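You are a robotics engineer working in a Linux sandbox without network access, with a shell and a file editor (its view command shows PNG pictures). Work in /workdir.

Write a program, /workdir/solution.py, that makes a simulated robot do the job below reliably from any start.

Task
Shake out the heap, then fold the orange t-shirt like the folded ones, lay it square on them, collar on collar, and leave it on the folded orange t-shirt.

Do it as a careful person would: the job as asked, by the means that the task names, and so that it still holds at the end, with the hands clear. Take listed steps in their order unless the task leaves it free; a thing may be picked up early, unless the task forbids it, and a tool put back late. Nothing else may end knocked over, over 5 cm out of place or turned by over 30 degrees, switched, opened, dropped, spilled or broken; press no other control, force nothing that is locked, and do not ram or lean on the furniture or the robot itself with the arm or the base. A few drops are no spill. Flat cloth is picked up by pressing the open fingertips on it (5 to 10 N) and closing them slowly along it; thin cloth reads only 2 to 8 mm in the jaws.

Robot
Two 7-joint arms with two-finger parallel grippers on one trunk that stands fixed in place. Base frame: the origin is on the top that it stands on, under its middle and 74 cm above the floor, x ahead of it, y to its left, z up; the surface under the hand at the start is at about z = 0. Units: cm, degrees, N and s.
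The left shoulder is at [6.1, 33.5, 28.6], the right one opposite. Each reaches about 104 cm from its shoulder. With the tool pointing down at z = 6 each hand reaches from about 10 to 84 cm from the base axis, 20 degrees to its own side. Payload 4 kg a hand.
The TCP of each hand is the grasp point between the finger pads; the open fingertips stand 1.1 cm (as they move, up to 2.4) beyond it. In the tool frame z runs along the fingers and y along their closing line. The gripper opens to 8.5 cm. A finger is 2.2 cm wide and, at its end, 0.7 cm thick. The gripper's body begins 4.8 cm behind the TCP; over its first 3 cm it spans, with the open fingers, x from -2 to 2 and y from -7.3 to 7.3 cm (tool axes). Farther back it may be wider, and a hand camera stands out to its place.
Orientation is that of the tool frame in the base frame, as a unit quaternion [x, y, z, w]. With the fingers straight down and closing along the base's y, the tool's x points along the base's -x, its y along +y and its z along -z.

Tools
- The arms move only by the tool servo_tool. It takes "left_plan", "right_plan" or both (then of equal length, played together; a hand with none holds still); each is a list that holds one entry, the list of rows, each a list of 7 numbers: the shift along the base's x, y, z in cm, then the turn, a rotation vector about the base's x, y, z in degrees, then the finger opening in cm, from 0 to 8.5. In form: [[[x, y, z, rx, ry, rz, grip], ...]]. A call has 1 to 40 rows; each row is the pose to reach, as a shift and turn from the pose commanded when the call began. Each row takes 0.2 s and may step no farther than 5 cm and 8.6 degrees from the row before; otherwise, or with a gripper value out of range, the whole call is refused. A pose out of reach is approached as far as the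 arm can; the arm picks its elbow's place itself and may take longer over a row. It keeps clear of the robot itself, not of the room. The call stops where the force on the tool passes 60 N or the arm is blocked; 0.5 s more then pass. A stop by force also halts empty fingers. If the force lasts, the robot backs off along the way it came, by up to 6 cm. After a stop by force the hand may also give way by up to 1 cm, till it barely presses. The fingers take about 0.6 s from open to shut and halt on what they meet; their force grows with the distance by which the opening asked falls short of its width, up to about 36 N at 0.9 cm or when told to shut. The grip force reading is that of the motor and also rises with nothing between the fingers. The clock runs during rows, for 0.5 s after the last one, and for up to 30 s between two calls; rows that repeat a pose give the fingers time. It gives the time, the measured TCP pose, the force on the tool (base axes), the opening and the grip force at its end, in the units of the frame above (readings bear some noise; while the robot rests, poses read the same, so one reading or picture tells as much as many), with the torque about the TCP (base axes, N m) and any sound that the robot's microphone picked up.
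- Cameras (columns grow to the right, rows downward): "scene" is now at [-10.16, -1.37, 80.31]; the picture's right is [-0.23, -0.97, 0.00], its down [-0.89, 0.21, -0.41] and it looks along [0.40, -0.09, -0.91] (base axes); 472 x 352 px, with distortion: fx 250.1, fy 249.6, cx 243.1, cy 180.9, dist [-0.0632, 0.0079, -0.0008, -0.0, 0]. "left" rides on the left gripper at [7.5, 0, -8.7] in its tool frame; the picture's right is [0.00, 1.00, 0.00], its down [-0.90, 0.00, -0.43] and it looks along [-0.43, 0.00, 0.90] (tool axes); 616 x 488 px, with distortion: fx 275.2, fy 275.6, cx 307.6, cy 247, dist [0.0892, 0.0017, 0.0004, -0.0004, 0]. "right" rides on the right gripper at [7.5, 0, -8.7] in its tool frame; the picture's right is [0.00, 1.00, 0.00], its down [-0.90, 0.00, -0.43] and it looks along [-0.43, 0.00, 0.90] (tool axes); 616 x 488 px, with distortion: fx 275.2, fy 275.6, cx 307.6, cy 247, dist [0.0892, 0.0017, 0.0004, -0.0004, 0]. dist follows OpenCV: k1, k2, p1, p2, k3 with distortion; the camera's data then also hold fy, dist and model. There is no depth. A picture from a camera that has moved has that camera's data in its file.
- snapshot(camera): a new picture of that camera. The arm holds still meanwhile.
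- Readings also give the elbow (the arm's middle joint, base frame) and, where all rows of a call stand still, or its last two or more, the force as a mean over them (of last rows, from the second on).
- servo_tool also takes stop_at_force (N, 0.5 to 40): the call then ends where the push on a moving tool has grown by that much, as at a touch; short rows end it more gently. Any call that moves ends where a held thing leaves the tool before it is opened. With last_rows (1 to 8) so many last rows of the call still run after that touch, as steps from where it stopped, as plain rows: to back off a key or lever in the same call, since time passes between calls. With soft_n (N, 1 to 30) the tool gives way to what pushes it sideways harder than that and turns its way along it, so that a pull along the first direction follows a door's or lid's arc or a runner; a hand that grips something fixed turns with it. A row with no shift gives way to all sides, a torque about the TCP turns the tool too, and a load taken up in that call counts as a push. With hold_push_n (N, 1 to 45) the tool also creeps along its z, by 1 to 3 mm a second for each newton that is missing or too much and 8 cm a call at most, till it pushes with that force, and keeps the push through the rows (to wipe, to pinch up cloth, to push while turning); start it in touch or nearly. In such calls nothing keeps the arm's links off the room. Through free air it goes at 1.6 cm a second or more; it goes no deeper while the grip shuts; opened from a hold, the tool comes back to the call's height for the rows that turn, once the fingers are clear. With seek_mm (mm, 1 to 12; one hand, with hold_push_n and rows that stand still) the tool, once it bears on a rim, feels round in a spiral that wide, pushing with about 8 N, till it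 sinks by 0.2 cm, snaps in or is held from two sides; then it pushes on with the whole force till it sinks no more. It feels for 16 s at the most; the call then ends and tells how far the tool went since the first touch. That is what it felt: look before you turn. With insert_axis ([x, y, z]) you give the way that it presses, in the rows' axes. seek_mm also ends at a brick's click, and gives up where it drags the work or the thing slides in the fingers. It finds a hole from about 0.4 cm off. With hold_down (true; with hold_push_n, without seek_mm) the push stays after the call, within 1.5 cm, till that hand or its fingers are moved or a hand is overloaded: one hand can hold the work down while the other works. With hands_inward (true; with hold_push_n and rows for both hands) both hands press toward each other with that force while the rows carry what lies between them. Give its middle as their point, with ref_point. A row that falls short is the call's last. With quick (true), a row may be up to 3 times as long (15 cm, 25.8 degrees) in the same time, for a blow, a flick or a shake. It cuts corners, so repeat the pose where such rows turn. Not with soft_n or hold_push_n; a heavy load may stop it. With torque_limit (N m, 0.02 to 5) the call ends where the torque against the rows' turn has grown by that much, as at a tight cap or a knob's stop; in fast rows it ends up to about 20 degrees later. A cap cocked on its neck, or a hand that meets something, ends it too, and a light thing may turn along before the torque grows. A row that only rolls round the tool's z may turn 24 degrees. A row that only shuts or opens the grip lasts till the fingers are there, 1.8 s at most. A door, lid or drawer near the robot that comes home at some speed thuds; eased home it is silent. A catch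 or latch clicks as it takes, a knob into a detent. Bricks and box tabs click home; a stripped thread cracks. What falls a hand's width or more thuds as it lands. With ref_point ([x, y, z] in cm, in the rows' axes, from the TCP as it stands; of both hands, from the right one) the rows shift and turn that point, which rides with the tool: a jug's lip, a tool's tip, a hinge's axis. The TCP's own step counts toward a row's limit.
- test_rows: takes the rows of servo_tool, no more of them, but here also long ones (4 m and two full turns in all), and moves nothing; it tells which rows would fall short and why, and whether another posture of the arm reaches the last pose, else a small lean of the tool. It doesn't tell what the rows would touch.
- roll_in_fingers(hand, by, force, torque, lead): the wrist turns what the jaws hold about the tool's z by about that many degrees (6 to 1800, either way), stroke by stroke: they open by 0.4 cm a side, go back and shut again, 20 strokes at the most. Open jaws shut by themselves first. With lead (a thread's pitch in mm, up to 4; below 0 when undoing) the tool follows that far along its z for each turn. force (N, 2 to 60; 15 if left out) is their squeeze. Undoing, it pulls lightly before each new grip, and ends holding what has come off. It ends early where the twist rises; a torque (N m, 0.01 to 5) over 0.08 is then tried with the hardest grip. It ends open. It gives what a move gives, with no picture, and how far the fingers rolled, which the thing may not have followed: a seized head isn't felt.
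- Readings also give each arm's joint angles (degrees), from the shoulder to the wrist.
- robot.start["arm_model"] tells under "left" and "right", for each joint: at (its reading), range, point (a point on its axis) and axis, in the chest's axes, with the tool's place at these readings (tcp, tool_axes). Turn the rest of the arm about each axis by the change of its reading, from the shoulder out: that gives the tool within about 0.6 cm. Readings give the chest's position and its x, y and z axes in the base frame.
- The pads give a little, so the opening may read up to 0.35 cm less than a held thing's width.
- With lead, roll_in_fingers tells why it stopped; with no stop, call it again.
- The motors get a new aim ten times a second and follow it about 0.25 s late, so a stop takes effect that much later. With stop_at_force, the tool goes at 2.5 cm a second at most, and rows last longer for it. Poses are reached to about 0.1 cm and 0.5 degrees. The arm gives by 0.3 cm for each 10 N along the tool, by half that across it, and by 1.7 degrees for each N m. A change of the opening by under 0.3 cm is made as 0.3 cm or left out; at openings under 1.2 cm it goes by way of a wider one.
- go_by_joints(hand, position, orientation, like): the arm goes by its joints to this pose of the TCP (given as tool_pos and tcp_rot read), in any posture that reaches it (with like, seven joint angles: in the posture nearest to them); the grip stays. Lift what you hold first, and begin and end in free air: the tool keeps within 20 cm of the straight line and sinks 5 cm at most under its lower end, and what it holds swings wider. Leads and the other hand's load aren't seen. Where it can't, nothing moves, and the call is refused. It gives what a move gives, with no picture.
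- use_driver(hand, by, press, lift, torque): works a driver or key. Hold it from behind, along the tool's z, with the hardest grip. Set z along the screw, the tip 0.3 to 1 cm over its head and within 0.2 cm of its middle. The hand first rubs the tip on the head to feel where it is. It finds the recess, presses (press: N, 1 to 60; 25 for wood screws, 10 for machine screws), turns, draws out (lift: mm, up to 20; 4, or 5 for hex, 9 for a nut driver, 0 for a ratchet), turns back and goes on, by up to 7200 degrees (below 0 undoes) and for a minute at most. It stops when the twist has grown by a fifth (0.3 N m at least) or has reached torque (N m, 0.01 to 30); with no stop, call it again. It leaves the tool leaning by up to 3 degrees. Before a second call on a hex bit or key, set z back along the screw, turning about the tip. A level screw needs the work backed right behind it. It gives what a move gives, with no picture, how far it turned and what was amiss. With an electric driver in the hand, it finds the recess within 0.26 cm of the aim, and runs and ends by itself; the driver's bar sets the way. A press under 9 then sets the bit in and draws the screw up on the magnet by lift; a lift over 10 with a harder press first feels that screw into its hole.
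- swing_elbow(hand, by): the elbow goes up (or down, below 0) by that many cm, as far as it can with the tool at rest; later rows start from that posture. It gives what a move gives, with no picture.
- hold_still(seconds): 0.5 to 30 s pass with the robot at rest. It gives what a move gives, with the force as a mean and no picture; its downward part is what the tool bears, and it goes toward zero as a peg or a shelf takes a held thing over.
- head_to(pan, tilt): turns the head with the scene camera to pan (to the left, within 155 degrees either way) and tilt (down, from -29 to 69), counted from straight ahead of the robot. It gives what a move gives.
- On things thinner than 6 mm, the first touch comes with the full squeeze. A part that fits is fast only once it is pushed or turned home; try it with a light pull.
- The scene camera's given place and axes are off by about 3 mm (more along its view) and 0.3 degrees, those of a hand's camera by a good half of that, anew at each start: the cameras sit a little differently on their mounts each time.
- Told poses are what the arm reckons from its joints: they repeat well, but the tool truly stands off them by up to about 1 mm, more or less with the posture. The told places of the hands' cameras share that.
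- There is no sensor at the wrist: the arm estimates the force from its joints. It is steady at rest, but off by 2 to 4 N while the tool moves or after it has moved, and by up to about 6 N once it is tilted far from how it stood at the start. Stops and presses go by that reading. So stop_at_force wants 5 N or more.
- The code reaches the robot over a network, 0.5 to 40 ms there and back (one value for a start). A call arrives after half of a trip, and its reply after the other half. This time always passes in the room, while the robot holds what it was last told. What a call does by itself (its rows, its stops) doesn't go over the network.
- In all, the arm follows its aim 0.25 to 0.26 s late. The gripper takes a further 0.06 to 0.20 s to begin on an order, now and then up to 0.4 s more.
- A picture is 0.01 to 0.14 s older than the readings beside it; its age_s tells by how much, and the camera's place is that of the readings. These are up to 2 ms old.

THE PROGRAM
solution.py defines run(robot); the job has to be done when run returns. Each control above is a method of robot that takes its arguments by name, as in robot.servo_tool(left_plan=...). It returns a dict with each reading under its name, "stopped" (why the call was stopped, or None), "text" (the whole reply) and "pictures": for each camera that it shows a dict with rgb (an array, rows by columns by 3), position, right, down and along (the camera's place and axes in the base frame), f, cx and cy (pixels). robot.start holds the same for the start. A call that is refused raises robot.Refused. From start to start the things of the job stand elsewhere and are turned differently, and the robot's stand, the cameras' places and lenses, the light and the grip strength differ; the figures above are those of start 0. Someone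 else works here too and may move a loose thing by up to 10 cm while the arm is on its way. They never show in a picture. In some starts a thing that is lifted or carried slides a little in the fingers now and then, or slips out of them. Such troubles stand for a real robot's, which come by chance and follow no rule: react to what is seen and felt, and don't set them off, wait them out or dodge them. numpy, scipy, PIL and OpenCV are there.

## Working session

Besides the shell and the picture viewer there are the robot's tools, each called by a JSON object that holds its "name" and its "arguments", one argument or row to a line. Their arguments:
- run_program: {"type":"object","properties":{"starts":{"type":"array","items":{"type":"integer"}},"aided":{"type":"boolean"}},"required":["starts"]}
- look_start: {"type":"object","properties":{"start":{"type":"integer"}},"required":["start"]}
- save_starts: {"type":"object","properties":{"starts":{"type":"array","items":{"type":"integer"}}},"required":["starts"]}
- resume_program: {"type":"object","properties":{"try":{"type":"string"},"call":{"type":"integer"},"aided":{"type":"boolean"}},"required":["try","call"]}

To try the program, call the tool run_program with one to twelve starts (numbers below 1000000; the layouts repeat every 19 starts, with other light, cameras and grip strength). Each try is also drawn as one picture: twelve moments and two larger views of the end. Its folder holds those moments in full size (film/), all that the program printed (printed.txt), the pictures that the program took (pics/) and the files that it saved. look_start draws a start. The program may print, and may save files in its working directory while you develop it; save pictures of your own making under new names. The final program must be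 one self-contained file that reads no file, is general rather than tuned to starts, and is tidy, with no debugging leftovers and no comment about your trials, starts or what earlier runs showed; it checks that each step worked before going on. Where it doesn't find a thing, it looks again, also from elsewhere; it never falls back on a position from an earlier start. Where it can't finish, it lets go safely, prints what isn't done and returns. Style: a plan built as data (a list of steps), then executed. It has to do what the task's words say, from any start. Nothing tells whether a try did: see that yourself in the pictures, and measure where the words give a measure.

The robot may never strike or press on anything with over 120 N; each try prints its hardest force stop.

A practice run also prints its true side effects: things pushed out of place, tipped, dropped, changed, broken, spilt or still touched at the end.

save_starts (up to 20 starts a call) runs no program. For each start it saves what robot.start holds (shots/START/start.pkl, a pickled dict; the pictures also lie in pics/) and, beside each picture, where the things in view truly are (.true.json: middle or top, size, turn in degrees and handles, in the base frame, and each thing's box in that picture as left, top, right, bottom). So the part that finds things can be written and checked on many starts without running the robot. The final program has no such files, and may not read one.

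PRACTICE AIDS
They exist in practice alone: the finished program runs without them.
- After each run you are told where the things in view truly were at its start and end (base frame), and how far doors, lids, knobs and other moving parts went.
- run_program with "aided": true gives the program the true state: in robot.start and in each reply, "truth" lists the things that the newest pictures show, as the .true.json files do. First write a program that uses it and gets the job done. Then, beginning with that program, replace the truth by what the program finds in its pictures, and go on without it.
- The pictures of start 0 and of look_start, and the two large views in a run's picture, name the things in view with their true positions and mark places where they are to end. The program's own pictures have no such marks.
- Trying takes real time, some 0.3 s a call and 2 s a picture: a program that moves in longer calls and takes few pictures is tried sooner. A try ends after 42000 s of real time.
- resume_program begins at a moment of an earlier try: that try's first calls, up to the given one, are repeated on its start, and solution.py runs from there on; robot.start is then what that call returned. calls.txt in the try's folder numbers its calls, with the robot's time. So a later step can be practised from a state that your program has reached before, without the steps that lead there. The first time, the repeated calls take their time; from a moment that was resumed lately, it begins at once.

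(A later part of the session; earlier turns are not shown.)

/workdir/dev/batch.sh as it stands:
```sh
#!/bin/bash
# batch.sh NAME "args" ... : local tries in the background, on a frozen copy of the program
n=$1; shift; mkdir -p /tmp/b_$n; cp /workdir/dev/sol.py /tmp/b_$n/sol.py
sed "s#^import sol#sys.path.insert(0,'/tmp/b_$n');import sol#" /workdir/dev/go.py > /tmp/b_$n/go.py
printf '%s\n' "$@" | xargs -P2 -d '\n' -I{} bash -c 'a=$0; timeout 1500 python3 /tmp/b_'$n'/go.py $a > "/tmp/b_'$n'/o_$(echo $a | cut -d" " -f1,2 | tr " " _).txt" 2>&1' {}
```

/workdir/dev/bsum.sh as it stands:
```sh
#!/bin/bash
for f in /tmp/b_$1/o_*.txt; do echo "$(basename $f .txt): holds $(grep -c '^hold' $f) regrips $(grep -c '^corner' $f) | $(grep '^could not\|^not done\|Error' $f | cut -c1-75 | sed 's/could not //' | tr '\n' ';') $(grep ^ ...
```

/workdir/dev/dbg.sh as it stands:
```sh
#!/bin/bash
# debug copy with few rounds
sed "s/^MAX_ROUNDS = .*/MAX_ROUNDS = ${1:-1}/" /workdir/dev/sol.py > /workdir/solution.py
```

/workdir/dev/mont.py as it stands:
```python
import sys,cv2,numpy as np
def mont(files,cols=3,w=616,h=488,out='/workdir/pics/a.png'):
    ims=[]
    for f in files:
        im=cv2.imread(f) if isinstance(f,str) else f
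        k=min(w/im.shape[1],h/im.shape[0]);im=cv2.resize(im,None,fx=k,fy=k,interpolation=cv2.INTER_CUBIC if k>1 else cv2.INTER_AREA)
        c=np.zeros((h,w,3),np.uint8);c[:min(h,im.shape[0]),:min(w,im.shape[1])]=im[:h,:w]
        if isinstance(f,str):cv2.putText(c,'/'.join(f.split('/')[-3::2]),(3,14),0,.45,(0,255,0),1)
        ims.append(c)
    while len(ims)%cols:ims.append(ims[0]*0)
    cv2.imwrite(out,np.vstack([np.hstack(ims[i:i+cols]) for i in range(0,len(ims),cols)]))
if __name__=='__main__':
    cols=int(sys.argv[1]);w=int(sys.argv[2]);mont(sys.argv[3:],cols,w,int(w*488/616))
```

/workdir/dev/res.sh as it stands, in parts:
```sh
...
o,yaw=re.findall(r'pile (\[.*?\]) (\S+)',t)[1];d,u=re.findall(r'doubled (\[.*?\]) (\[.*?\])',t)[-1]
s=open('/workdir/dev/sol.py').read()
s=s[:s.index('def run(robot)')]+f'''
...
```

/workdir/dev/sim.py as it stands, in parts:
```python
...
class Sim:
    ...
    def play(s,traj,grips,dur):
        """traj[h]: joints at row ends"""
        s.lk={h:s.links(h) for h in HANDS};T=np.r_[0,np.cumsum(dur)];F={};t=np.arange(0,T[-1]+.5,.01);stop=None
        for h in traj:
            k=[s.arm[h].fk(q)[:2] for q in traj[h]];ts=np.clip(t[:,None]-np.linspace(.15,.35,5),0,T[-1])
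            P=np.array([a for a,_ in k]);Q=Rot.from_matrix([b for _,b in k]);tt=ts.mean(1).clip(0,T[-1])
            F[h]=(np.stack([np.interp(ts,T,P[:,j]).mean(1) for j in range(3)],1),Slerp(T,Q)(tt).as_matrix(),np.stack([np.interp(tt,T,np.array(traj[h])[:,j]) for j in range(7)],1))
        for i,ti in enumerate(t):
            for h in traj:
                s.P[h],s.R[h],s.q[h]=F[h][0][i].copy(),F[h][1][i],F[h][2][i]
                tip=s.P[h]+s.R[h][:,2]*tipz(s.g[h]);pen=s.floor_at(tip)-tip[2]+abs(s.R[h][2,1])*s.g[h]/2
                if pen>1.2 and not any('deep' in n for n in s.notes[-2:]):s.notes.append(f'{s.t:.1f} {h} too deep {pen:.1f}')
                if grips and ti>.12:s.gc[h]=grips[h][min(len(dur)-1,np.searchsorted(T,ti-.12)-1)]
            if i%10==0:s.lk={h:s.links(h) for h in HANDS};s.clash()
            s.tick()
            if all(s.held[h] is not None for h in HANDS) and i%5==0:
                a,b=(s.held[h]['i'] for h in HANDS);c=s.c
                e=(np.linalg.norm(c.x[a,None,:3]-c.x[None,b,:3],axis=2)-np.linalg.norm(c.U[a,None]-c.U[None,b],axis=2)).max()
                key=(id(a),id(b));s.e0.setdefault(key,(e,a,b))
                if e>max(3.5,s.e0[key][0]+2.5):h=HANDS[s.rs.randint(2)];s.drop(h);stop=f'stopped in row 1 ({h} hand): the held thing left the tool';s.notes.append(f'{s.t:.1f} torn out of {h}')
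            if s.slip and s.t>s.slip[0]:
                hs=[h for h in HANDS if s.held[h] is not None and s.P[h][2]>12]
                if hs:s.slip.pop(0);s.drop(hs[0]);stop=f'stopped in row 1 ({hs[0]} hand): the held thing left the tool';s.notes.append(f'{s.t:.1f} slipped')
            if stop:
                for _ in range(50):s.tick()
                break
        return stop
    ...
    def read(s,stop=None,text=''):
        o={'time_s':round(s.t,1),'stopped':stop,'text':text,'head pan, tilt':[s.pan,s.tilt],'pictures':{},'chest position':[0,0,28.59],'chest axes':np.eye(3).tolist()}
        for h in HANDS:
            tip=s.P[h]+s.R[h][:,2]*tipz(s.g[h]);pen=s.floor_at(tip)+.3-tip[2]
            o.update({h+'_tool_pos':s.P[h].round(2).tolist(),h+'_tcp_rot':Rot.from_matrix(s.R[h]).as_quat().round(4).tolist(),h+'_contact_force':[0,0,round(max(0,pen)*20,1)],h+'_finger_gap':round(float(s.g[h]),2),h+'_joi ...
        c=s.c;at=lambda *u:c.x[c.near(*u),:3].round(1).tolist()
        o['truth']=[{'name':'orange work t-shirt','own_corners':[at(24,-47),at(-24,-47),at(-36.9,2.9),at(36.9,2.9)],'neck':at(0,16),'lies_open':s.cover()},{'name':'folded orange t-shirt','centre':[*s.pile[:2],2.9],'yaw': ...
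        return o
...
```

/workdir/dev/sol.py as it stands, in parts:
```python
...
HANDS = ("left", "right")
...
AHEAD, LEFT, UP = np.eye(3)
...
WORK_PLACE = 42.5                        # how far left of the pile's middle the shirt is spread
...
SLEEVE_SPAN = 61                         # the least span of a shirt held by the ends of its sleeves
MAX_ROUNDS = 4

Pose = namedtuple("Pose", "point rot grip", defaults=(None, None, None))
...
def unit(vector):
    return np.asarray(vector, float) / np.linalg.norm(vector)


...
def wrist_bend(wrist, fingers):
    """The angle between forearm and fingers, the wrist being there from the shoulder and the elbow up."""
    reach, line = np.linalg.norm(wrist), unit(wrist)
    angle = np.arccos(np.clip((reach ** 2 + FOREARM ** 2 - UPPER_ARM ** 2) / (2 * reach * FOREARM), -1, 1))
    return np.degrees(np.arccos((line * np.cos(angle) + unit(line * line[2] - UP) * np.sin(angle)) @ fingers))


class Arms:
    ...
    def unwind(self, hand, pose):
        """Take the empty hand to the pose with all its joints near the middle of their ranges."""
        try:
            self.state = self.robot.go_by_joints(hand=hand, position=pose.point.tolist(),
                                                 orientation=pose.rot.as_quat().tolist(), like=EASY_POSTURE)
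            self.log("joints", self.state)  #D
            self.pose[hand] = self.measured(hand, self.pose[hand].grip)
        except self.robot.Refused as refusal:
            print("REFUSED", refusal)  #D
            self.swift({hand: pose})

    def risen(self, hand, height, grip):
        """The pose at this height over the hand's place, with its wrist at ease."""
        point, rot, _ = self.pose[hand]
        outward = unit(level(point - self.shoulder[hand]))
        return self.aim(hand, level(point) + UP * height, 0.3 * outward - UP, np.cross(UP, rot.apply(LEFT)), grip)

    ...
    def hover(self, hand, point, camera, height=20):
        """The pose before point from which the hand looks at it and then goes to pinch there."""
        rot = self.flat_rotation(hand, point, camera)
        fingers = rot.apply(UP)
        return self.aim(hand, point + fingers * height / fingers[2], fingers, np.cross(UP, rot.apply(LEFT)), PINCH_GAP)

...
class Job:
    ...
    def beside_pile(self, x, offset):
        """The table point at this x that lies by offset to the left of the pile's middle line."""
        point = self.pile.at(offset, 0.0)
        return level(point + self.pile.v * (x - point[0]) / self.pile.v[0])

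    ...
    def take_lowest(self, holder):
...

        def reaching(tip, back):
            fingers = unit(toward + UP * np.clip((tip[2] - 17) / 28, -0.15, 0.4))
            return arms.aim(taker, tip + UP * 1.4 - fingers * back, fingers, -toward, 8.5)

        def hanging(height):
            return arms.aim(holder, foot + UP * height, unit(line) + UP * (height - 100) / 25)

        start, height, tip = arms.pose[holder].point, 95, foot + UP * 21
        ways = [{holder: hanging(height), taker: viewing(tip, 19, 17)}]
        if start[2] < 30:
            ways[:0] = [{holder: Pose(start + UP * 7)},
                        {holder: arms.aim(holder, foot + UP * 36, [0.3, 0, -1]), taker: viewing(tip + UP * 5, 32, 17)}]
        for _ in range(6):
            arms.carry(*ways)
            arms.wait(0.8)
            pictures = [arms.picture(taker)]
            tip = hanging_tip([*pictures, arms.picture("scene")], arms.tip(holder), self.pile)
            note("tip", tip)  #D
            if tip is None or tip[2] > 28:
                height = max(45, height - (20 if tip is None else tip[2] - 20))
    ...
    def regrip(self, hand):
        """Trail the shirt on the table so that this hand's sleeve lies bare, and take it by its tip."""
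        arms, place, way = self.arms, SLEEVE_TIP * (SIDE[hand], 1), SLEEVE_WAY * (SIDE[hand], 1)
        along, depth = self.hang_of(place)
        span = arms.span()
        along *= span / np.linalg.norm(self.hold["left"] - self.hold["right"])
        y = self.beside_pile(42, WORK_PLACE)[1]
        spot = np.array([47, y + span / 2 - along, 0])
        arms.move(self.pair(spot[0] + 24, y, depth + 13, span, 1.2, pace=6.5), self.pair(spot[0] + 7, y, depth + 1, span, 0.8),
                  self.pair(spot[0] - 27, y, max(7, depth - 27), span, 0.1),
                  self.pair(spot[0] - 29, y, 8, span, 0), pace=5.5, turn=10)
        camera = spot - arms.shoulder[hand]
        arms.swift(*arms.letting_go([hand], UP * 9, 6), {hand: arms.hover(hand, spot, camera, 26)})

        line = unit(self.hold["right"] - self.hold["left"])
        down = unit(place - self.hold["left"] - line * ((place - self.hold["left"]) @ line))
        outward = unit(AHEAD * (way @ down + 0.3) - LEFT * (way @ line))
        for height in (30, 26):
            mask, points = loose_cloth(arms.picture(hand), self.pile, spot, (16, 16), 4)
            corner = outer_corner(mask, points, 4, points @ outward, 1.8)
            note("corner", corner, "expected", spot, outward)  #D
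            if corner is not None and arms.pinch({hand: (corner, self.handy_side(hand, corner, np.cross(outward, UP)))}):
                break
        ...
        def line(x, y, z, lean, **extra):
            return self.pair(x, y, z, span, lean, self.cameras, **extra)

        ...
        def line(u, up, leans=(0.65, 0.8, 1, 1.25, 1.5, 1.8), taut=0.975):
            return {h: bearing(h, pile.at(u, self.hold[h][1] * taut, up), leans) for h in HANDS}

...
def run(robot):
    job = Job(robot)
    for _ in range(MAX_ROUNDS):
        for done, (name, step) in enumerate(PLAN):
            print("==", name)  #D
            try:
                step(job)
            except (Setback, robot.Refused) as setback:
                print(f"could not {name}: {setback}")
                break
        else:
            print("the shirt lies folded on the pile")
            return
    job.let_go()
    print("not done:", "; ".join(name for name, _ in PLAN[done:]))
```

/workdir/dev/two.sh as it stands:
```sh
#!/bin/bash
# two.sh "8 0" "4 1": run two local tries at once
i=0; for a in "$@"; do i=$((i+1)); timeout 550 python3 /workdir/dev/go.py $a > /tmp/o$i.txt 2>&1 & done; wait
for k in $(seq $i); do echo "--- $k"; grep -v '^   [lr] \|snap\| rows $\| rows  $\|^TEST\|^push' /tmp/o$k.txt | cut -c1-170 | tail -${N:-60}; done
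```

```bash
cd /workdir; grep -v 'snap\|^push\|^pile\|^fits' /tmp/b_c/o_14_6.txt | sed -n 14,58p | cut -c1-130; echo; grep -v 'snap\|^push\|^pile\|^fits' /tmp/b_c/o_6_2.txt | grep -m1 -B24 'TEST' | cut -c1-130; python3 - <<'P'
import re,numpy as np
for run in ['016_start30','016_start19','012_start23','013_start20','013_start35','012_start32']:
    t=open(f'/workdir/runs/{run}/printed.txt').read()
    for part in t.split('\n== '):
        if part.startswith('take it by both'):
            print(run,*[np.abs([eval(q) for q in re.findall(rf'   {h} .* q(\[.*\])',part)]).max(0) for h in 'lr'])
P
```

```text
   l [27.1, 31.8, 45.1] F[0, 0, 0] gap 8.5 q[-3, -21, -3, 97, -2, 94, 2] 
   r [42.0, -42.0, 42.0] F[0, 0, 0] gap 8.5 q[-9, -8, 10, 97, -6, 70, 2]
edge [28.48, 31.27, 0.0] [22.42, 32.92, 0.0]
[2s sim 19.7] 2 rows  
   l [27.1, 31.8, 36.1] F[0, 0, 0] gap 8.5 q[-3, -22, -4, 114, -2, 78, 2] 
   r [42.0, -42.0, 42.0] F[0, 0, 0] gap 8.5 q[-9, -8, 10, 97, -6, 70, 2]
edge [28.55, 31.77, 0.0] [22.48, 33.02, 0.0]
[5s sim 21.9] 8 rows  
   l [23.3, 33.0, 2.4] F[0, 0, 0] gap 4.5 q[-2, 38, -3, 135, 4, 32, -3] 
   r [42.0, -42.0, 42.0] F[0, 0, 0] gap 8.5 q[-9, -8, 10, 97, -6, 70, 2]
[7s sim 22.6] 1 rows  
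   l [23.3, 33.0, 2.2] F[0, 0, 0] gap 4.5 q[-2, 38, -3, 135, 4, 31, -3] 
   r [42.0, -42.0, 42.0] F[0, 0, 0] gap 8.5 q[-9, -8, 10, 97, -6, 70, 2]
[9s sim 23.3] 1 rows  
   l [23.3, 33.0, 2.0] F[0, 0, np.float64(4.4)] gap 4.5 q[-2, 39, -3, 135, 4, 31, -3] 
   r [42.0, -42.0, 42.0] F[0, 0, 0] gap 8.5 q[-9, -8, 10, 97, -6, 70, 2]
[12s sim 24.4] 3 rows  
   l [23.4, 33.0, 2.4] F[0, 0, np.float64(2.3)] gap 0.25 q[-2, 38, -3, 134, 4, 32, -3] 
   r [42.0, -42.0, 42.0] F[0, 0, 0] gap 8.5 q[-9, -8, 10, 97, -6, 70, 2]
== take it by both sleeves
[23s sim 28.9] 20 rows  
   l [42.0, 8.0, 95.0] F[0, 0, 0] gap 0.25 q[18, -8, -8, 45, -11, 54, 5] 
   r [59.0, -11.0, 27.0] F[0, 0, 0] gap 8.5 q[-9, 51, 1, 87, -78, 90, -41]
tip [43.4, 9.19, 62.9]
[30s sim 31.7] 7 rows  
   l [42.0, 8.0, 52.1] F[0, 0, 0] gap 0.25 q[19, 0, -15, 74, -1, 79, 1] 
   r [59.0, -11.0, 26.0] F[0, 0, 0] gap 8.5 q[-9, 52, 1, 87, -78, 90, -40]
tip [40.41, 7.97, 23.0]
[35s sim 33.7] 3 rows  
   l [42.0, 8.0, 52.1] F[0, 0, 0] gap 0.25 q[19, 0, -15, 74, -1, 79, 1] 
   r [41.2, -8.0, 29.0] F[0, 0, 0] gap 8.5 q[-9, 35, 0, 124, -78, 86, -21]
tip [38.88, 8.7, 23.7]
tip [38.81, 11.67, 23.36]
[41s sim 36.3] 10 rows  
   l [42.0, 8.0, 52.1] F[0, 0, 0] gap 0.25 q[19, 0, -15, 74, -1, 79, 1] 
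   r [38.8, 12.0, 24.8] F[0, 0, 0] gap 0.25 q[15, 58, -24, 136, -138, 90, 22]
TEST would fall short {'right': [(11, 1.4, [67, 79, -175, 107, -118, 117, 80]), (12, 2.6, [66, 73, -175, 96, -115, 117, 68]), (13,
[52s sim 41.6] 16 rows  
   l [49.5, 16.6, 73.2] F[0, 0, 0] gap 0.25 q[15, 0, -10, 46, 7, 83, 0] 
   r [50.4, -7.9, 75.4] F[0, 0, 0] gap 0.25 q[44, 29, -175, 13, -162, 117, 7]
sag -0.76 23.77
hold {'left': array([-10. , -29.5]), 'right': array([-24. , -45.5])} 0.21
[55s sim 43.1] 5 rows  
   l [49.5, 24.6, 73.2] F[0, 0, 0] gap 8.5 q[5, -3, 1, 49, -9, 84, 15] 
   r [50.4, -7.9, 75.4] F[0, 0, 0] gap 0.25 q[44, 29, -175, 13, -162, 117, 7]

[75s sim 59.9] 3 rows  
   l [46.4, 22.2, 2.6] F[0, 0, np.float64(1.0)] gap 0.25 q[9, 40, -8, 112, 10, 29, -9] 
   r [42.0, -42.0, 42.0] F[0, 0, 0] gap 8.5 q[-10, -8, 9, 97, -6, 70, 2]
== take it by both sleeves
[92s sim 64.4] 20 rows  
   l [42.0, 8.0, 95.0] F[0, 0, 0] gap 0.25 q[20, -8, -7, 45, -10, 54, 5] 
   r [59.0, -11.0, 27.0] F[0, 0, 0] gap 8.5 q[-9, 51, 1, 87, -78, 90, -41]
tip None
[99s sim 66.6] 4 rows  
   l [42.0, 8.0, 75.0] F[0, 0, 0] gap 0.25 q[20, -3, -11, 45, -3, 85, 2] 
   r [59.0, -11.0, 26.0] F[0, 0, 0] gap 8.5 q[-9, 52, 1, 87, -78, 90, -40]
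tip [46.57, 6.75, 47.5]
[107s sim 68.8] 4 rows  
   l [42.0, 8.0, 47.5] F[0, 0, 0] gap 0.25 q[21, 0, -13, 82, -1, 73, 1] 
   r [59.0, -11.0, 26.0] F[0, 0, 0] gap 8.5 q[-9, 52, 1, 87, -78, 90, -40]
tip [44.39, 7.42, 23.0]
[113s sim 70.7] 2 rows  
   l [42.0, 8.0, 47.5] F[0, 0, 0] gap 0.25 q[21, 0, -13, 82, -1, 73, 1] 
   r [43.2, -8.3, 29.0] F[0, 0, 0] gap 8.5 q[-9, 36, 0, 120, -78, 86, -23]
tip [43.1, 7.99, 23.7]
tip [43.74, 5.44, 22.88]
[120s sim 73.3] 10 rows  
   l [42.0, 8.0, 47.5] F[0, 0, 0] gap 0.25 q[21, 0, -13, 82, -1, 73, 1] 
   r [43.7, 5.7, 24.3] F[0, 0, 0] gap 0.25 q[6, 57, -20, 136, -130, 89, 18]
TEST would fall short {'right': [(10, 0.9, [63, 86, -175, 116, -125, 117, 91]), (11, 1.7, [64, 79, -175, 106, -121, 117, 80]), (12
016_start30 [ 25  27  54 133  44  96  39] [ 37  64  18 135  98  89  42]
016_start30 [ 45  61  67 135  82 104  48] [ 40  62  29 135  94  90  41]
016_start19 [ 55  61  34 136  85 102  40] [ 30  63  23 135 100  92  41]
012_start23 [ 63  69  59  47  50 102  20] [ 59  71  29 116 114  89  60]
013_start20 [48 52 52 90 57 95 42] [ 60  74  28 103 107  90  58]
013_start35 [ 62  57 123 105  69 104  56] [ 55  66  27 125 122  89  56]
012_start32 [ 81  52 143  79  59 102  18] [ 50  69  22 135 102  89  52]
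012_start32 [ 56  76  42 109  96  98  57] [ 66  80  26 135 104  90  52]
012_start32 [ 57  70  44 103 113  97  57] [ 48  66  22 135 114  90  52]
012_start32 [ 57  68  44 106 111  98  57] [ 49  67  27 135 113  89  52]
012_start32 [ 57  68  40 105 115  98  83] [ 48  65  23 135 118  90  53]
012_start32 [ 58  71  40 109  98  97  57] [ 66  83  22 135 110  90  53]
```

```bash
cd /workdir; sed -i 's/if e>max(3.5,s.e0\[key\]\[0\]+2.5)/if e>max(7,s.e0[key][0]+5)/' dev/sim.py; python3 - <<'P'
s=open('dev/sol.py').read()
s=s.replace('''    return np.degrees(np.arccos((line * np.cos(angle) + unit(line * line[2] - UP) * np.sin(angle)) @ fingers))''','''    forearm = line * np.cos(angle) + unit(line * line[2] - UP) * np.sin(angle)
    return np.degrees(np.arccos(np.clip(forearm @ fingers, -1, 1)))''')
s=s.replace('''    def risen(self, hand, height, grip):''','''    def ease(self, hand):
        """Unwind the arm where it stands, if its shoulder has drifted far round."""
        if np.abs(self.state[hand + "_joint angles"][:3]).max() > 125:
            self.unwind(hand, self.pose[hand])

    def risen(self, hand, height, grip):''')
s=s.replace('''        """Take the empty hand to the pose with all''','''        """Take the hand to the pose with all''')
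s=s.replace('''        start, height, tip = arms.pose[holder].point, 95, foot + UP * 21
''','''        start, height, tip = arms.pose[holder].point, 95, foot + UP * 21
        for hand in HANDS:
            if arms.pose[hand].point[2] > 25:
                arms.ease(hand)
''')
s=s.replace('''        y = self.beside_pile(42, WORK_PLACE)[1]
        spot = np.array([47, y + span / 2 - along, 0])
''','''        y = min(self.beside_pile(42, WORK_PLACE)[1], arms.shoulder[hand][1] + 79 - span / 2 + along)
        spot = np.array([47, y + span / 2 - along, 0])
''')
s=s.replace('''{hand: arms.hover(hand, spot, camera, 26)})
''','''{hand: arms.hover(hand, spot, camera, 26)})
        arms.ease(hand)
''')
s=s.replace("MAX_ROUNDS = 4\n","MAX_ROUNDS = 8\nMAX_SECONDS = 700                        # no new round is begun after this time\n")
s=s.replace('''            print("the shirt lies folded on the pile")
            return
''','''            print("the shirt lies folded on the pile")
            return
        if job.arms.state["time_s"] > MAX_SECONDS:
            break
''')
open('dev/sol.py','w').write(s)
P
grep -h '^corner' runs/01[23]_*/printed.txt | cut -c1-70 | sort -t, -k5 | awk '{print $7}' | tr '\n' ' '; N=14 dev/two.sh "11 0" "8 5 heap='odd'" | cut -c1-150
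```

```text
59.67, 59.7, 56.65, 57.63, 55.68, 57.89, 30.62, 22.79, 41.44, 56.43, 36.1, 18.66, 19.7, --- 1
33.4 right grips 8 at [(-36, 0), (-36, 4), (-32, 4)]
48.9 left grips 1 at [(20, -48)]
62.3 left grips 10 at [(28, -8), (28, -4), (32, -4), (32, 0), (36, 0)]
76.6 left grips 1 at [(24, -44)]
89.7 left grips 8 at [(32, -4), (32, 0), (36, 0)]
104.5 left grips 1 at [(24, -40)]
116.5 right grips 9 at [(-32, 4), (-28, 4), (-28, 8), (-24, 8)]
129.8 left grips 1 at [(24, -44)]
141.9 right grips 2 at [(-36, 4), (-32, 4)]
156.0 left grips 9 at [(32, -4), (32, 0), (36, 0)]
182.1 left grips 4 at [(20, -16), (24, -16)]
182.1 right grips 4 at [(-24, -16), (-20, -16)]
203.7 left grips 10 at [(12, -44), (12, 8), (12, 12), (16, -44), (16, 8), (16, 12)]
203.7 right grips 10 at [(12, -20), (12, -12), (16, -24), (16, -20), (16, -12)]
--- 2
== fold it onto the pile
== check it
[106s sim 130.5] joints  
check [-1.5, 0.05] [-0.14, 0.99, 0.0] [-0.17, 0.98, 0.0] 0.23 2.16 [np.float64(0.0), np.float64(0.0), np.float64(0.0), np.float64(0.0)]
the shirt lies folded on the pile
RESULT along -16.3..17.1 (+-18.2) across -15.1..13.7 (+-13.8) top 5.7 neck -15.0,-2.3,3.8 t 131 active 78
23.2 left grips 40 at [(12, -28), (12, -16), (12, -12), (20, -4), (20, 0), (20, 4), (20, 8), (24, -4), (24, 0), (24, 4), (24, 8), (24, 12), (28, 0), (
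34.2 right grips 7 at [(-36, 0), (-36, 4), (-32, 4)]
48.1 left grips 1 at [(24, -44)]
61.4 left grips 7 at [(32, 0), (36, 0), (36, 4)]
91.0 left grips 5 at [(20, -16), (24, -16)]
91.0 right grips 4 at [(-24, -16), (-20, -16)]
115.1 left grips 10 at [(12, -44), (12, 8), (12, 12), (16, -44), (16, 8), (16, 12)]
115.1 right grips 10 at [(12, -20), (12, -12), (16, -24), (16, -20), (16, -12)]
```

```bash
cd /workdir; cp dev/sol.py dev/old/sol_017.py
nohup dev/batch.sh d "9 2 slip=[125]" "3 2 slip=[118]" "5 1 heap='odd'" "6 2 slip=[45,150]" "12 1 slip=[60]" "16 1" "0 4 heap='odd'" "14 6 heap='odd'" "2 7 heap='odd'" "17 3" "18 3" "15 3" >/dev/null 2>&1 &
dev/dbg.sh 1; python3 -m py_compile solution.py
```

```text
(no output)
```

{"name": "run_program", "arguments": {
  "starts": [49,25]
}}

```text
start 49: the program ran to its end; ended at 137 s after 100 calls; force stops 0; side effects: none; picture: runs/017_start49/film.png
truly, at the start (base frame, cm): pile top [45.3, -27.8, 3.5], turned 77.0 degrees; orange work t-shirt middle [39.3, 31.9, 4.4], its own corners (two of the hem, then the upper outer ends) [[38.2, 41.3, 0.4], [41.3, 30.9, 0.2], [26.2, 39.5, 1.2], [45.1, 39.0, 0.1]], the middle of its top edge [36.6, 20.7, 0.4], 12% lying open; folded orange t-shirt middle [45.6, -28.0, 2.9], turned 78.0 degrees; folded orange t-shirt middle [45.2, -28.5, 0.9], turned 75.0 degrees
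truly, at the end (base frame, cm): pile top [45.3, -27.8, 3.5], turned 77.0 degrees; orange work t-shirt middle [51.0, -29.7, 5.8], its own corners (two of the hem, then the upper outer ends) [[55.3, -19.3, 4.1], [52.4, -33.8, 6.0], [41.7, -33.5, 5.4], [44.5, -21.9, 4.4]], the middle of its top edge [29.1, -25.5, 4.1], 28% lying open
1.0, 0.3, -0.2] gap 8.53 q[11, 2, -41, 77, 6, 92, -29] 
   r [38.0, -31.8, 46.0] F[-0.4, 1.5, -0.1] gap 8.48 q[0, -6, -1, 85, 0, 91, 0]
[1621s sim ] snap scene 
[1622s sim ] snap right 
pile [45.71, -28.04, 3.7] -11.4 0.71 0.56
[1623s sim ] snap left 
doubled [40.46, 0.81, 0.6] [-0.01, 1.0, 0.0] expected [37.7, 0.96, 0.3] 0.97 print [-0.01, 0.0] [-0.03, 1.0, 0.0] 0.3 0.54
[1633s sim 112.5] 11 rows  
   l [30.8, 14.4, 14.1] F[0.9, 0.6, 1.2] gap 4.52 q[12, 18, -31, 124, 14, 41, -52] 
   r [53.3, 14.7, 14.2] F[0.7, 0.8, 0.9] gap 4.48 q[40, 57, -14, 46, 12, 75, -50]
[1650s sim 113.8] 4 rows  
   l [30.7, 14.4, 2.6] F[-1.4, 0.5, 16.8] gap 4.63 q[26, 34, -15, 132, 29, 17, -66] 
   r [53.4, 14.8, 2.6] F[-1.3, 1.2, 5.7] gap 4.52 q[41, 66, -12, 47, 12, 67, -50]
push {'left': 15.600000000000001, 'right': 4.8}
[1673s sim 114.6] 1 rows  
   l [30.7, 14.4, 2.6] F[-0.5, 1.0, 12.2] gap 4.61 q[26, 34, -14, 132, 29, 17, -66] 
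   r [53.4, 14.8, 2.6] F[-1.7, 1.1, 6.7] gap 4.52 q[41, 66, -12, 47, 12, 67, -50]
push {'left': 11.0, 'right': 5.8}
[1811s sim 116.7] 3 rows  
   l [30.8, 14.4, 2.9] F[0.9, 0.5, 4.3] gap 0.69 q[24, 34, -16, 132, 32, 18, -69] 
   r [53.4, 14.7, 2.9] F[0.1, 1.4, 5.3] gap 0.8 q[41, 66, -12, 48, 12, 67, -50]
== fold it onto the pile
[1994s sim 121.7] 18 rows  
   l [39.1, -15.2, 57.5] F[-1.3, 0.4, -0.8] gap 0.32 q[11, 27, -45, 50, -22, 78, -36] 
   r [59.7, -23.4, 58.0] F[-0.4, 3.9, -1.1] gap 0.43 q[-37, 31, -38, 50, -42, 91, -13]
[2063s sim ] snap scene 
[2256s sim 127.7] 17 rows  
   l [39.2, -13.7, 7.3] F[-0.5, -1.1, 3.8] gap 0.32 q[38, 47, -20, 86, 7, 41, -43] 
   r [61.0, -19.4, 7.4] F[-0.4, -2.5, 4.7] gap 0.43 q[0, 47, -14, 84, -1, 46, -22]
[2258s sim ] snap scene 
[2398s sim 131.2] 5 rows  
   l [39.8, -10.8, 16.0] F[1.4, 2.9, -1.5] gap 4.0 q[34, 38, -21, 84, 5, 52, -41] 
   r [61.7, -16.6, 16.2] F[0.1, 2.2, -0.2] gap 4.05 q[4, 41, -13, 76, -2, 59, -26]
== check it
[2408s sim 133.9] 7 rows  
   l [42.0, 41.9, 41.9] F[0.5, -2.5, 1.0] gap 8.53 q[-9, -8, 9, 97, -6, 70, 1] 
   r [42.1, -42.1, 42.0] F[-0.7, 0.5, 0.8] gap 8.53 q[-22, -7, -2, 96, -8, 70, 4]
[2415s sim 136.6] joints  
   l [42.0, 41.9, 41.9] F[0.4, -2.6, 0.9] gap 8.53 q[-9, -8, 9, 97, -6, 70, 1] 
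   r [38.9, -28.4, 48.1] F[-0.2, 0.8, 0.1] gap 8.53 q[2, -4, -6, 79, 0, 94, -4]
[2417s sim ] snap right 
[2418s sim ] snap scene 
check [0.24, 0.26] [0.17, 0.99, 0.0] [0.22, 0.98, 0.0] 0.25 1.51 [np.float64(0.0), np.float64(0.0), np.float64(0.0), np.float64(0.0)]
the shirt lies folded on the pile

start 25: the program ran to its end; ended at 128 s after 103 calls; force stops 0; side effects: none; picture: runs/017_start25/film.png
truly, at the start (base frame, cm): pile top [47.8, -23.2, 3.5], turned 94.0 degrees; orange work t-shirt middle [30.2, 30.7, 4.4], its own corners (two of the hem, then the upper outer ends) [[28.4, 40.0, 0.4], [32.2, 29.9, 0.2], [16.6, 37.5, 1.2], [35.4, 38.2, 0.1]], the middle of its top edge [28.1, 19.4, 0.4], 12% lying open; folded orange t-shirt middle [48.2, -23.3, 2.9], turned 95.0 degrees; folded orange t-shirt middle [47.8, -24.2, 0.9], turned 93.0 degrees
truly, at the end (base frame, cm): pile top [47.8, -23.2, 3.5], turned 94.0 degrees; orange work t-shirt middle [53.7, -23.8, 5.6], its own corners (two of the hem, then the upper outer ends) [[47.4, -17.6, 5.2], [56.3, -30.5, 5.1], [46.1, -29.9, 4.9], [47.1, -17.2, 4.0]], the middle of its top edge [32.8, -25.8, 4.1], 27% lying open
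8.4, 46.1] F[-0.7, 2.9, -2.2] gap 8.51 q[32, 0, -16, 80, 5, 92, -26] 
   r [42.3, -27.7, 46.2] F[-0.3, 0.5, 0.1] gap 8.51 q[4, 0, -5, 79, 1, 91, -5]
[1661s sim ] snap scene 
[1662s sim ] snap right 
pile [48.55, -23.17, 3.7] 5.8 0.74 0.77
[1663s sim ] snap left 
doubled [39.73, 1.48, 0.6] [-0.02, 1.0, 0.0] expected [37.7, 2.38, 0.3] 0.97 print [-0.02, 0.0] [-0.03, 1.0, 0.0] 0.32 0.27
[1673s sim 104.0] 11 rows  
   l [29.8, 15.0, 14.1] F[-0.8, 2.0, -1.5] gap 4.51 q[27, 14, -11, 127, 4, 39, -43] 
   r [52.4, 15.5, 14.0] F[-0.7, 0.3, 0.7] gap 4.51 q[42, 58, -12, 45, 10, 76, -49]
[1709s sim 105.4] 4 rows  
   l [29.9, 15.0, 2.5] F[-1.7, 1.1, 12.7] gap 4.56 q[33, 33, -4, 134, 11, 14, -49] 
   r [52.5, 15.6, 2.6] F[-1.3, -1.1, 9.5] gap 4.56 q[42, 66, -11, 48, 10, 67, -49]
push {'left': 14.2, 'right': 8.8}
[1758s sim 106.2] 1 rows  
   l [29.9, 15.0, 2.6] F[-1.1, 1.2, 8.4] gap 4.56 q[33, 33, -4, 134, 11, 14, -49] 
   r [52.5, 15.6, 2.6] F[-1.4, -0.6, 9.0] gap 4.56 q[42, 66, -11, 48, 10, 67, -49]
push {'left': 9.9, 'right': 8.3}
[1853s sim 107.8] 3 rows  
   l [29.9, 15.0, 2.9] F[0.0, 1.9, 0.9] gap 0.32 q[33, 32, -5, 134, 10, 14, -49] 
   r [52.5, 15.6, 2.9] F[-0.7, 0.0, 5.7] gap 0.64 q[42, 66, -10, 48, 10, 67, -49]
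== fold it onto the pile
[2027s sim 112.3] 16 rows  
   l [38.7, -13.1, 58.0] F[-0.8, 2.7, -3.2] gap 0.32 q[28, 19, -23, 47, -16, 84, -55] 
   r [60.5, -14.5, 57.5] F[0.4, 1.2, -4.7] gap 0.56 q[-26, 36, -42, 45, -37, 89, 4]
[2117s sim ] snap scene 
[2298s sim 118.4] 17 rows  
   l [38.4, -11.2, 7.3] F[-1.1, -0.2, 0.1] gap 0.32 q[44, 42, -9, 94, -1, 35, -54] 
   r [61.0, -10.4, 7.5] F[-1.8, -2.8, 6.3] gap 0.51 q[9, 51, -15, 75, 2, 53, -15]
[2301s sim ] snap scene 
[2433s sim 122.2] 5 rows  
   l [38.1, -8.3, 16.0] F[-1.9, 3.3, -0.8] gap 4.0 q[41, 32, -10, 94, -2, 46, -52] 
   r [60.7, -7.5, 16.1] F[-0.9, 1.8, 0.5] gap 4.03 q[12, 46, -16, 68, 0, 64, -18]
== check it
[2439s sim 124.9] 7 rows  
   l [42.0, 42.0, 42.0] F[-1.9, 2.2, -2.7] gap 8.51 q[4, -8, 21, 97, -4, 70, -1] 
   r [42.2, -42.0, 41.9] F[-0.1, 1.9, 1.7] gap 8.51 q[-20, -7, 1, 96, -8, 71, 4]
[2447s sim 127.9] joints  
   l [42.0, 42.0, 42.0] F[-1.9, 2.2, -2.7] gap 8.51 q[4, -8, 21, 97, -4, 70, -1] 
   r [42.0, -23.9, 48.1] F[0.4, 1.8, -0.1] gap 8.51 q[17, 2, 2, 74, 2, 94, -8]
[2448s sim ] snap right 
[2449s sim ] snap scene 
check [0.01, -0.5] [-0.09, 1.0, 0.0] [-0.07, 1.0, 0.0] 0.3 0.81 [np.float64(5.375), np.float64(1.125), np.float64(0.0), np.float64(0.0)]
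the shirt lies folded on the pile
```

```bash
cd /workdir; for d in runs/017_start49 runs/017_start25; do echo "== $d"; grep '^hold\|^middle\|^doubled\|^could\|^check\|^corner' $d/printed.txt | cut -c1-200; done; dev/bsum.sh d; python3 dev/meas.py 017_start49 017_start25; cp pics/a.png pics/b.png; A=runs/017_start49/pics; B=runs/017_start25/pics; python3 dev/mont.py 4 472 $(ls $A/*.png | tail -5 | grep -v '_right') $(ls $B/*.png | tail -5| grep -v '_right')
```

```text
== runs/017_start49
hold {'left': array([34.  ,  2.75]), 'right': array([-21.75, -44.  ])} 0.89
corner [40.5, -0.46, 0.0] expected [47.0, -1.96, 0.0] [0.89, -0.46, 0.0]
hold {'left': array([34. ,  6.5]), 'right': array([-34.  ,   2.75])} 0.92
middle left [36.86, 38.31, 0.0] 0.91 0.9
middle right [36.21, -4.87, 0.0] 0.91 0.9
doubled [40.46, 0.81, 0.6] [-0.01, 1.0, 0.0] expected [37.7, 0.96, 0.3] 0.97 print [-0.01, 0.0] [-0.03, 1.0, 0.0] 0.3 0.54
check [0.24, 0.26] [0.17, 0.99, 0.0] [0.22, 0.98, 0.0] 0.25 1.51 [np.float64(0.0), np.float64(0.0), np.float64(0.0), np.float64(0.0)]
== runs/017_start25
hold {'left': array([35.5 ,  2.75]), 'right': array([-19.5, -47. ])} 0.89
corner [42.25, 5.99, 0.0] expected [47.0, 2.74, 0.0] [0.9, -0.43, 0.0]
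hold {'left': array([33.25,  5.75]), 'right': array([-33.25,   6.5 ])} 0.92
middle left [37.19, 41.8, 0.0] 0.92 0.9
middle right [36.68, -1.58, 0.0] 0.92 0.9
doubled [39.73, 1.48, 0.6] [-0.02, 1.0, 0.0] expected [37.7, 2.38, 0.3] 0.97 print [-0.02, 0.0] [-0.03, 1.0, 0.0] 0.32 0.27
check [0.01, -0.5] [-0.09, 1.0, 0.0] [-0.07, 1.0, 0.0] 0.3 0.81 [np.float64(5.375), np.float64(1.125), np.float64(0.0), np.float64(0.0)]
o_0_4: holds 10 regrips 4 |  RESULT along -16.2..17.5  across -14.8..13.4  top 5.7 neck -15.2,-2.2,3.8 t 239 active 181
o_12_1: holds 12 regrips 2 | take it by both sleeves: the shirt slipped out of the fingers; RESULT along -16.2..17.6  across -14.7..13.2  top 6.1 neck -14.7,-2.1,3.8 t 294 active 232
o_14_6: holds 18 regrips 7 | take it along one side: the shirt does not lie doubled;take it by both sleeves: a hand did not get to its place; RESULT along -16.3..17.5  across -15.0..12.8  top 5.6 neck -15.1,-2.3,3.8 t 437 active 350
o_15_3: holds 3 regrips 1 |  RESULT along -16.2..17.4  across -15.0..12.7  top 6.0 neck -15.2,-2.4,3.8 t 130 active 79
o_16_1: holds 5 regrips 2 |  RESULT along -16.2..17.4  across -15.5..13.3  top 5.8 neck -14.5,-1.8,3.8 t 170 active 115
o_17_3: holds 6 regrips 2 |  RESULT along -16.4..17.8  across -15.0..13.3  top 6.0 neck -15.1,-2.4,3.8 t 171 active 117
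o_18_3: holds 26 regrips 11 | take it along one side: the shirt does not lie doubled;take it along one side: the shirt does not lie doubled;take it by both sleeves: the sleeves were not found; RESULT along -16.4..17.6  across -15.0..13.1  top 6.0 neck -15.1,-2.4,3.8 t 598 active 484
o_2_7: holds 9 regrips 2 |  RESULT along -16.4..17.9  across -15.0..13.5  top 5.8 neck -14.7,-0.7,3.8 t 225 active 172
o_3_2: holds 8 regrips 4 | take it by both sleeves: the shirt slipped out of the fingers; RESULT along -15.6..17.9  across -14.7..13.5  top 5.6 neck -14.6,-2.4,3.8 t 224 active 172
o_5_1: holds 6 regrips 3 |  RESULT along -15.9..18.0  across -14.7..13.5  top 5.8 neck -15.4,-2.0,3.7 t 192 active 135
o_6_2: holds 28 regrips 6 | take it by both sleeves: the shirt slipped out of the fingers;take it by both sleeves: the shirt slipped out of the fingers;take it by both sleeves: the sleeves were not found;take it by both sleeves: the sleeves were not found; RESULT along -16.5..17.9  across -15.1..13.3  top 5.5 neck -15.0,-2.2,3.8 t 592 active 518
o_9_2: holds 19 regrips 7 | take it by both sleeves: the shirt slipped out of the fingers;take it along one side: the shirt does not lie doubled; RESULT along -16.4..17.2  across -15.1..13.6  top 5.7 neck -15.4,-1.7,3.7 t 468 active 382
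017_start49 along -18.7..17.3 across -13.7..14.0 | far [16.6 16.7 17.2] left [13.7 14.  13.4] right [-13.6 -13.1 -13.7]
  before along -17.8..17.3 across -14.1..14.0 | far [17.2 17.3 17.1] left [14.  13.8 13.8] right [-13.9 -13.4 -14.1]
017_start25 along -17.2..19.2 across -13.7..14.1 | far [18.3 18.3 19.2] left [13.8 14.  13.8] right [-13.4 -13.  -13.7]
  before along -17.4..17.7 across -13.9..14.2 | far [17.6 17.7 17.4] left [14.2 13.8 13.8] right [-13.7 -13.3 -13.9]
{'name': 'folded orange t-shirt', 'centre': [48.2, -23.3, 2.9], 'size': [28.6, 37.2, 2.0], 'yaw': 95.0, 'tilt': 0, 'foot_top_z': [2.0, 3.9], 'box': [288, 138, 357, 210]}
```

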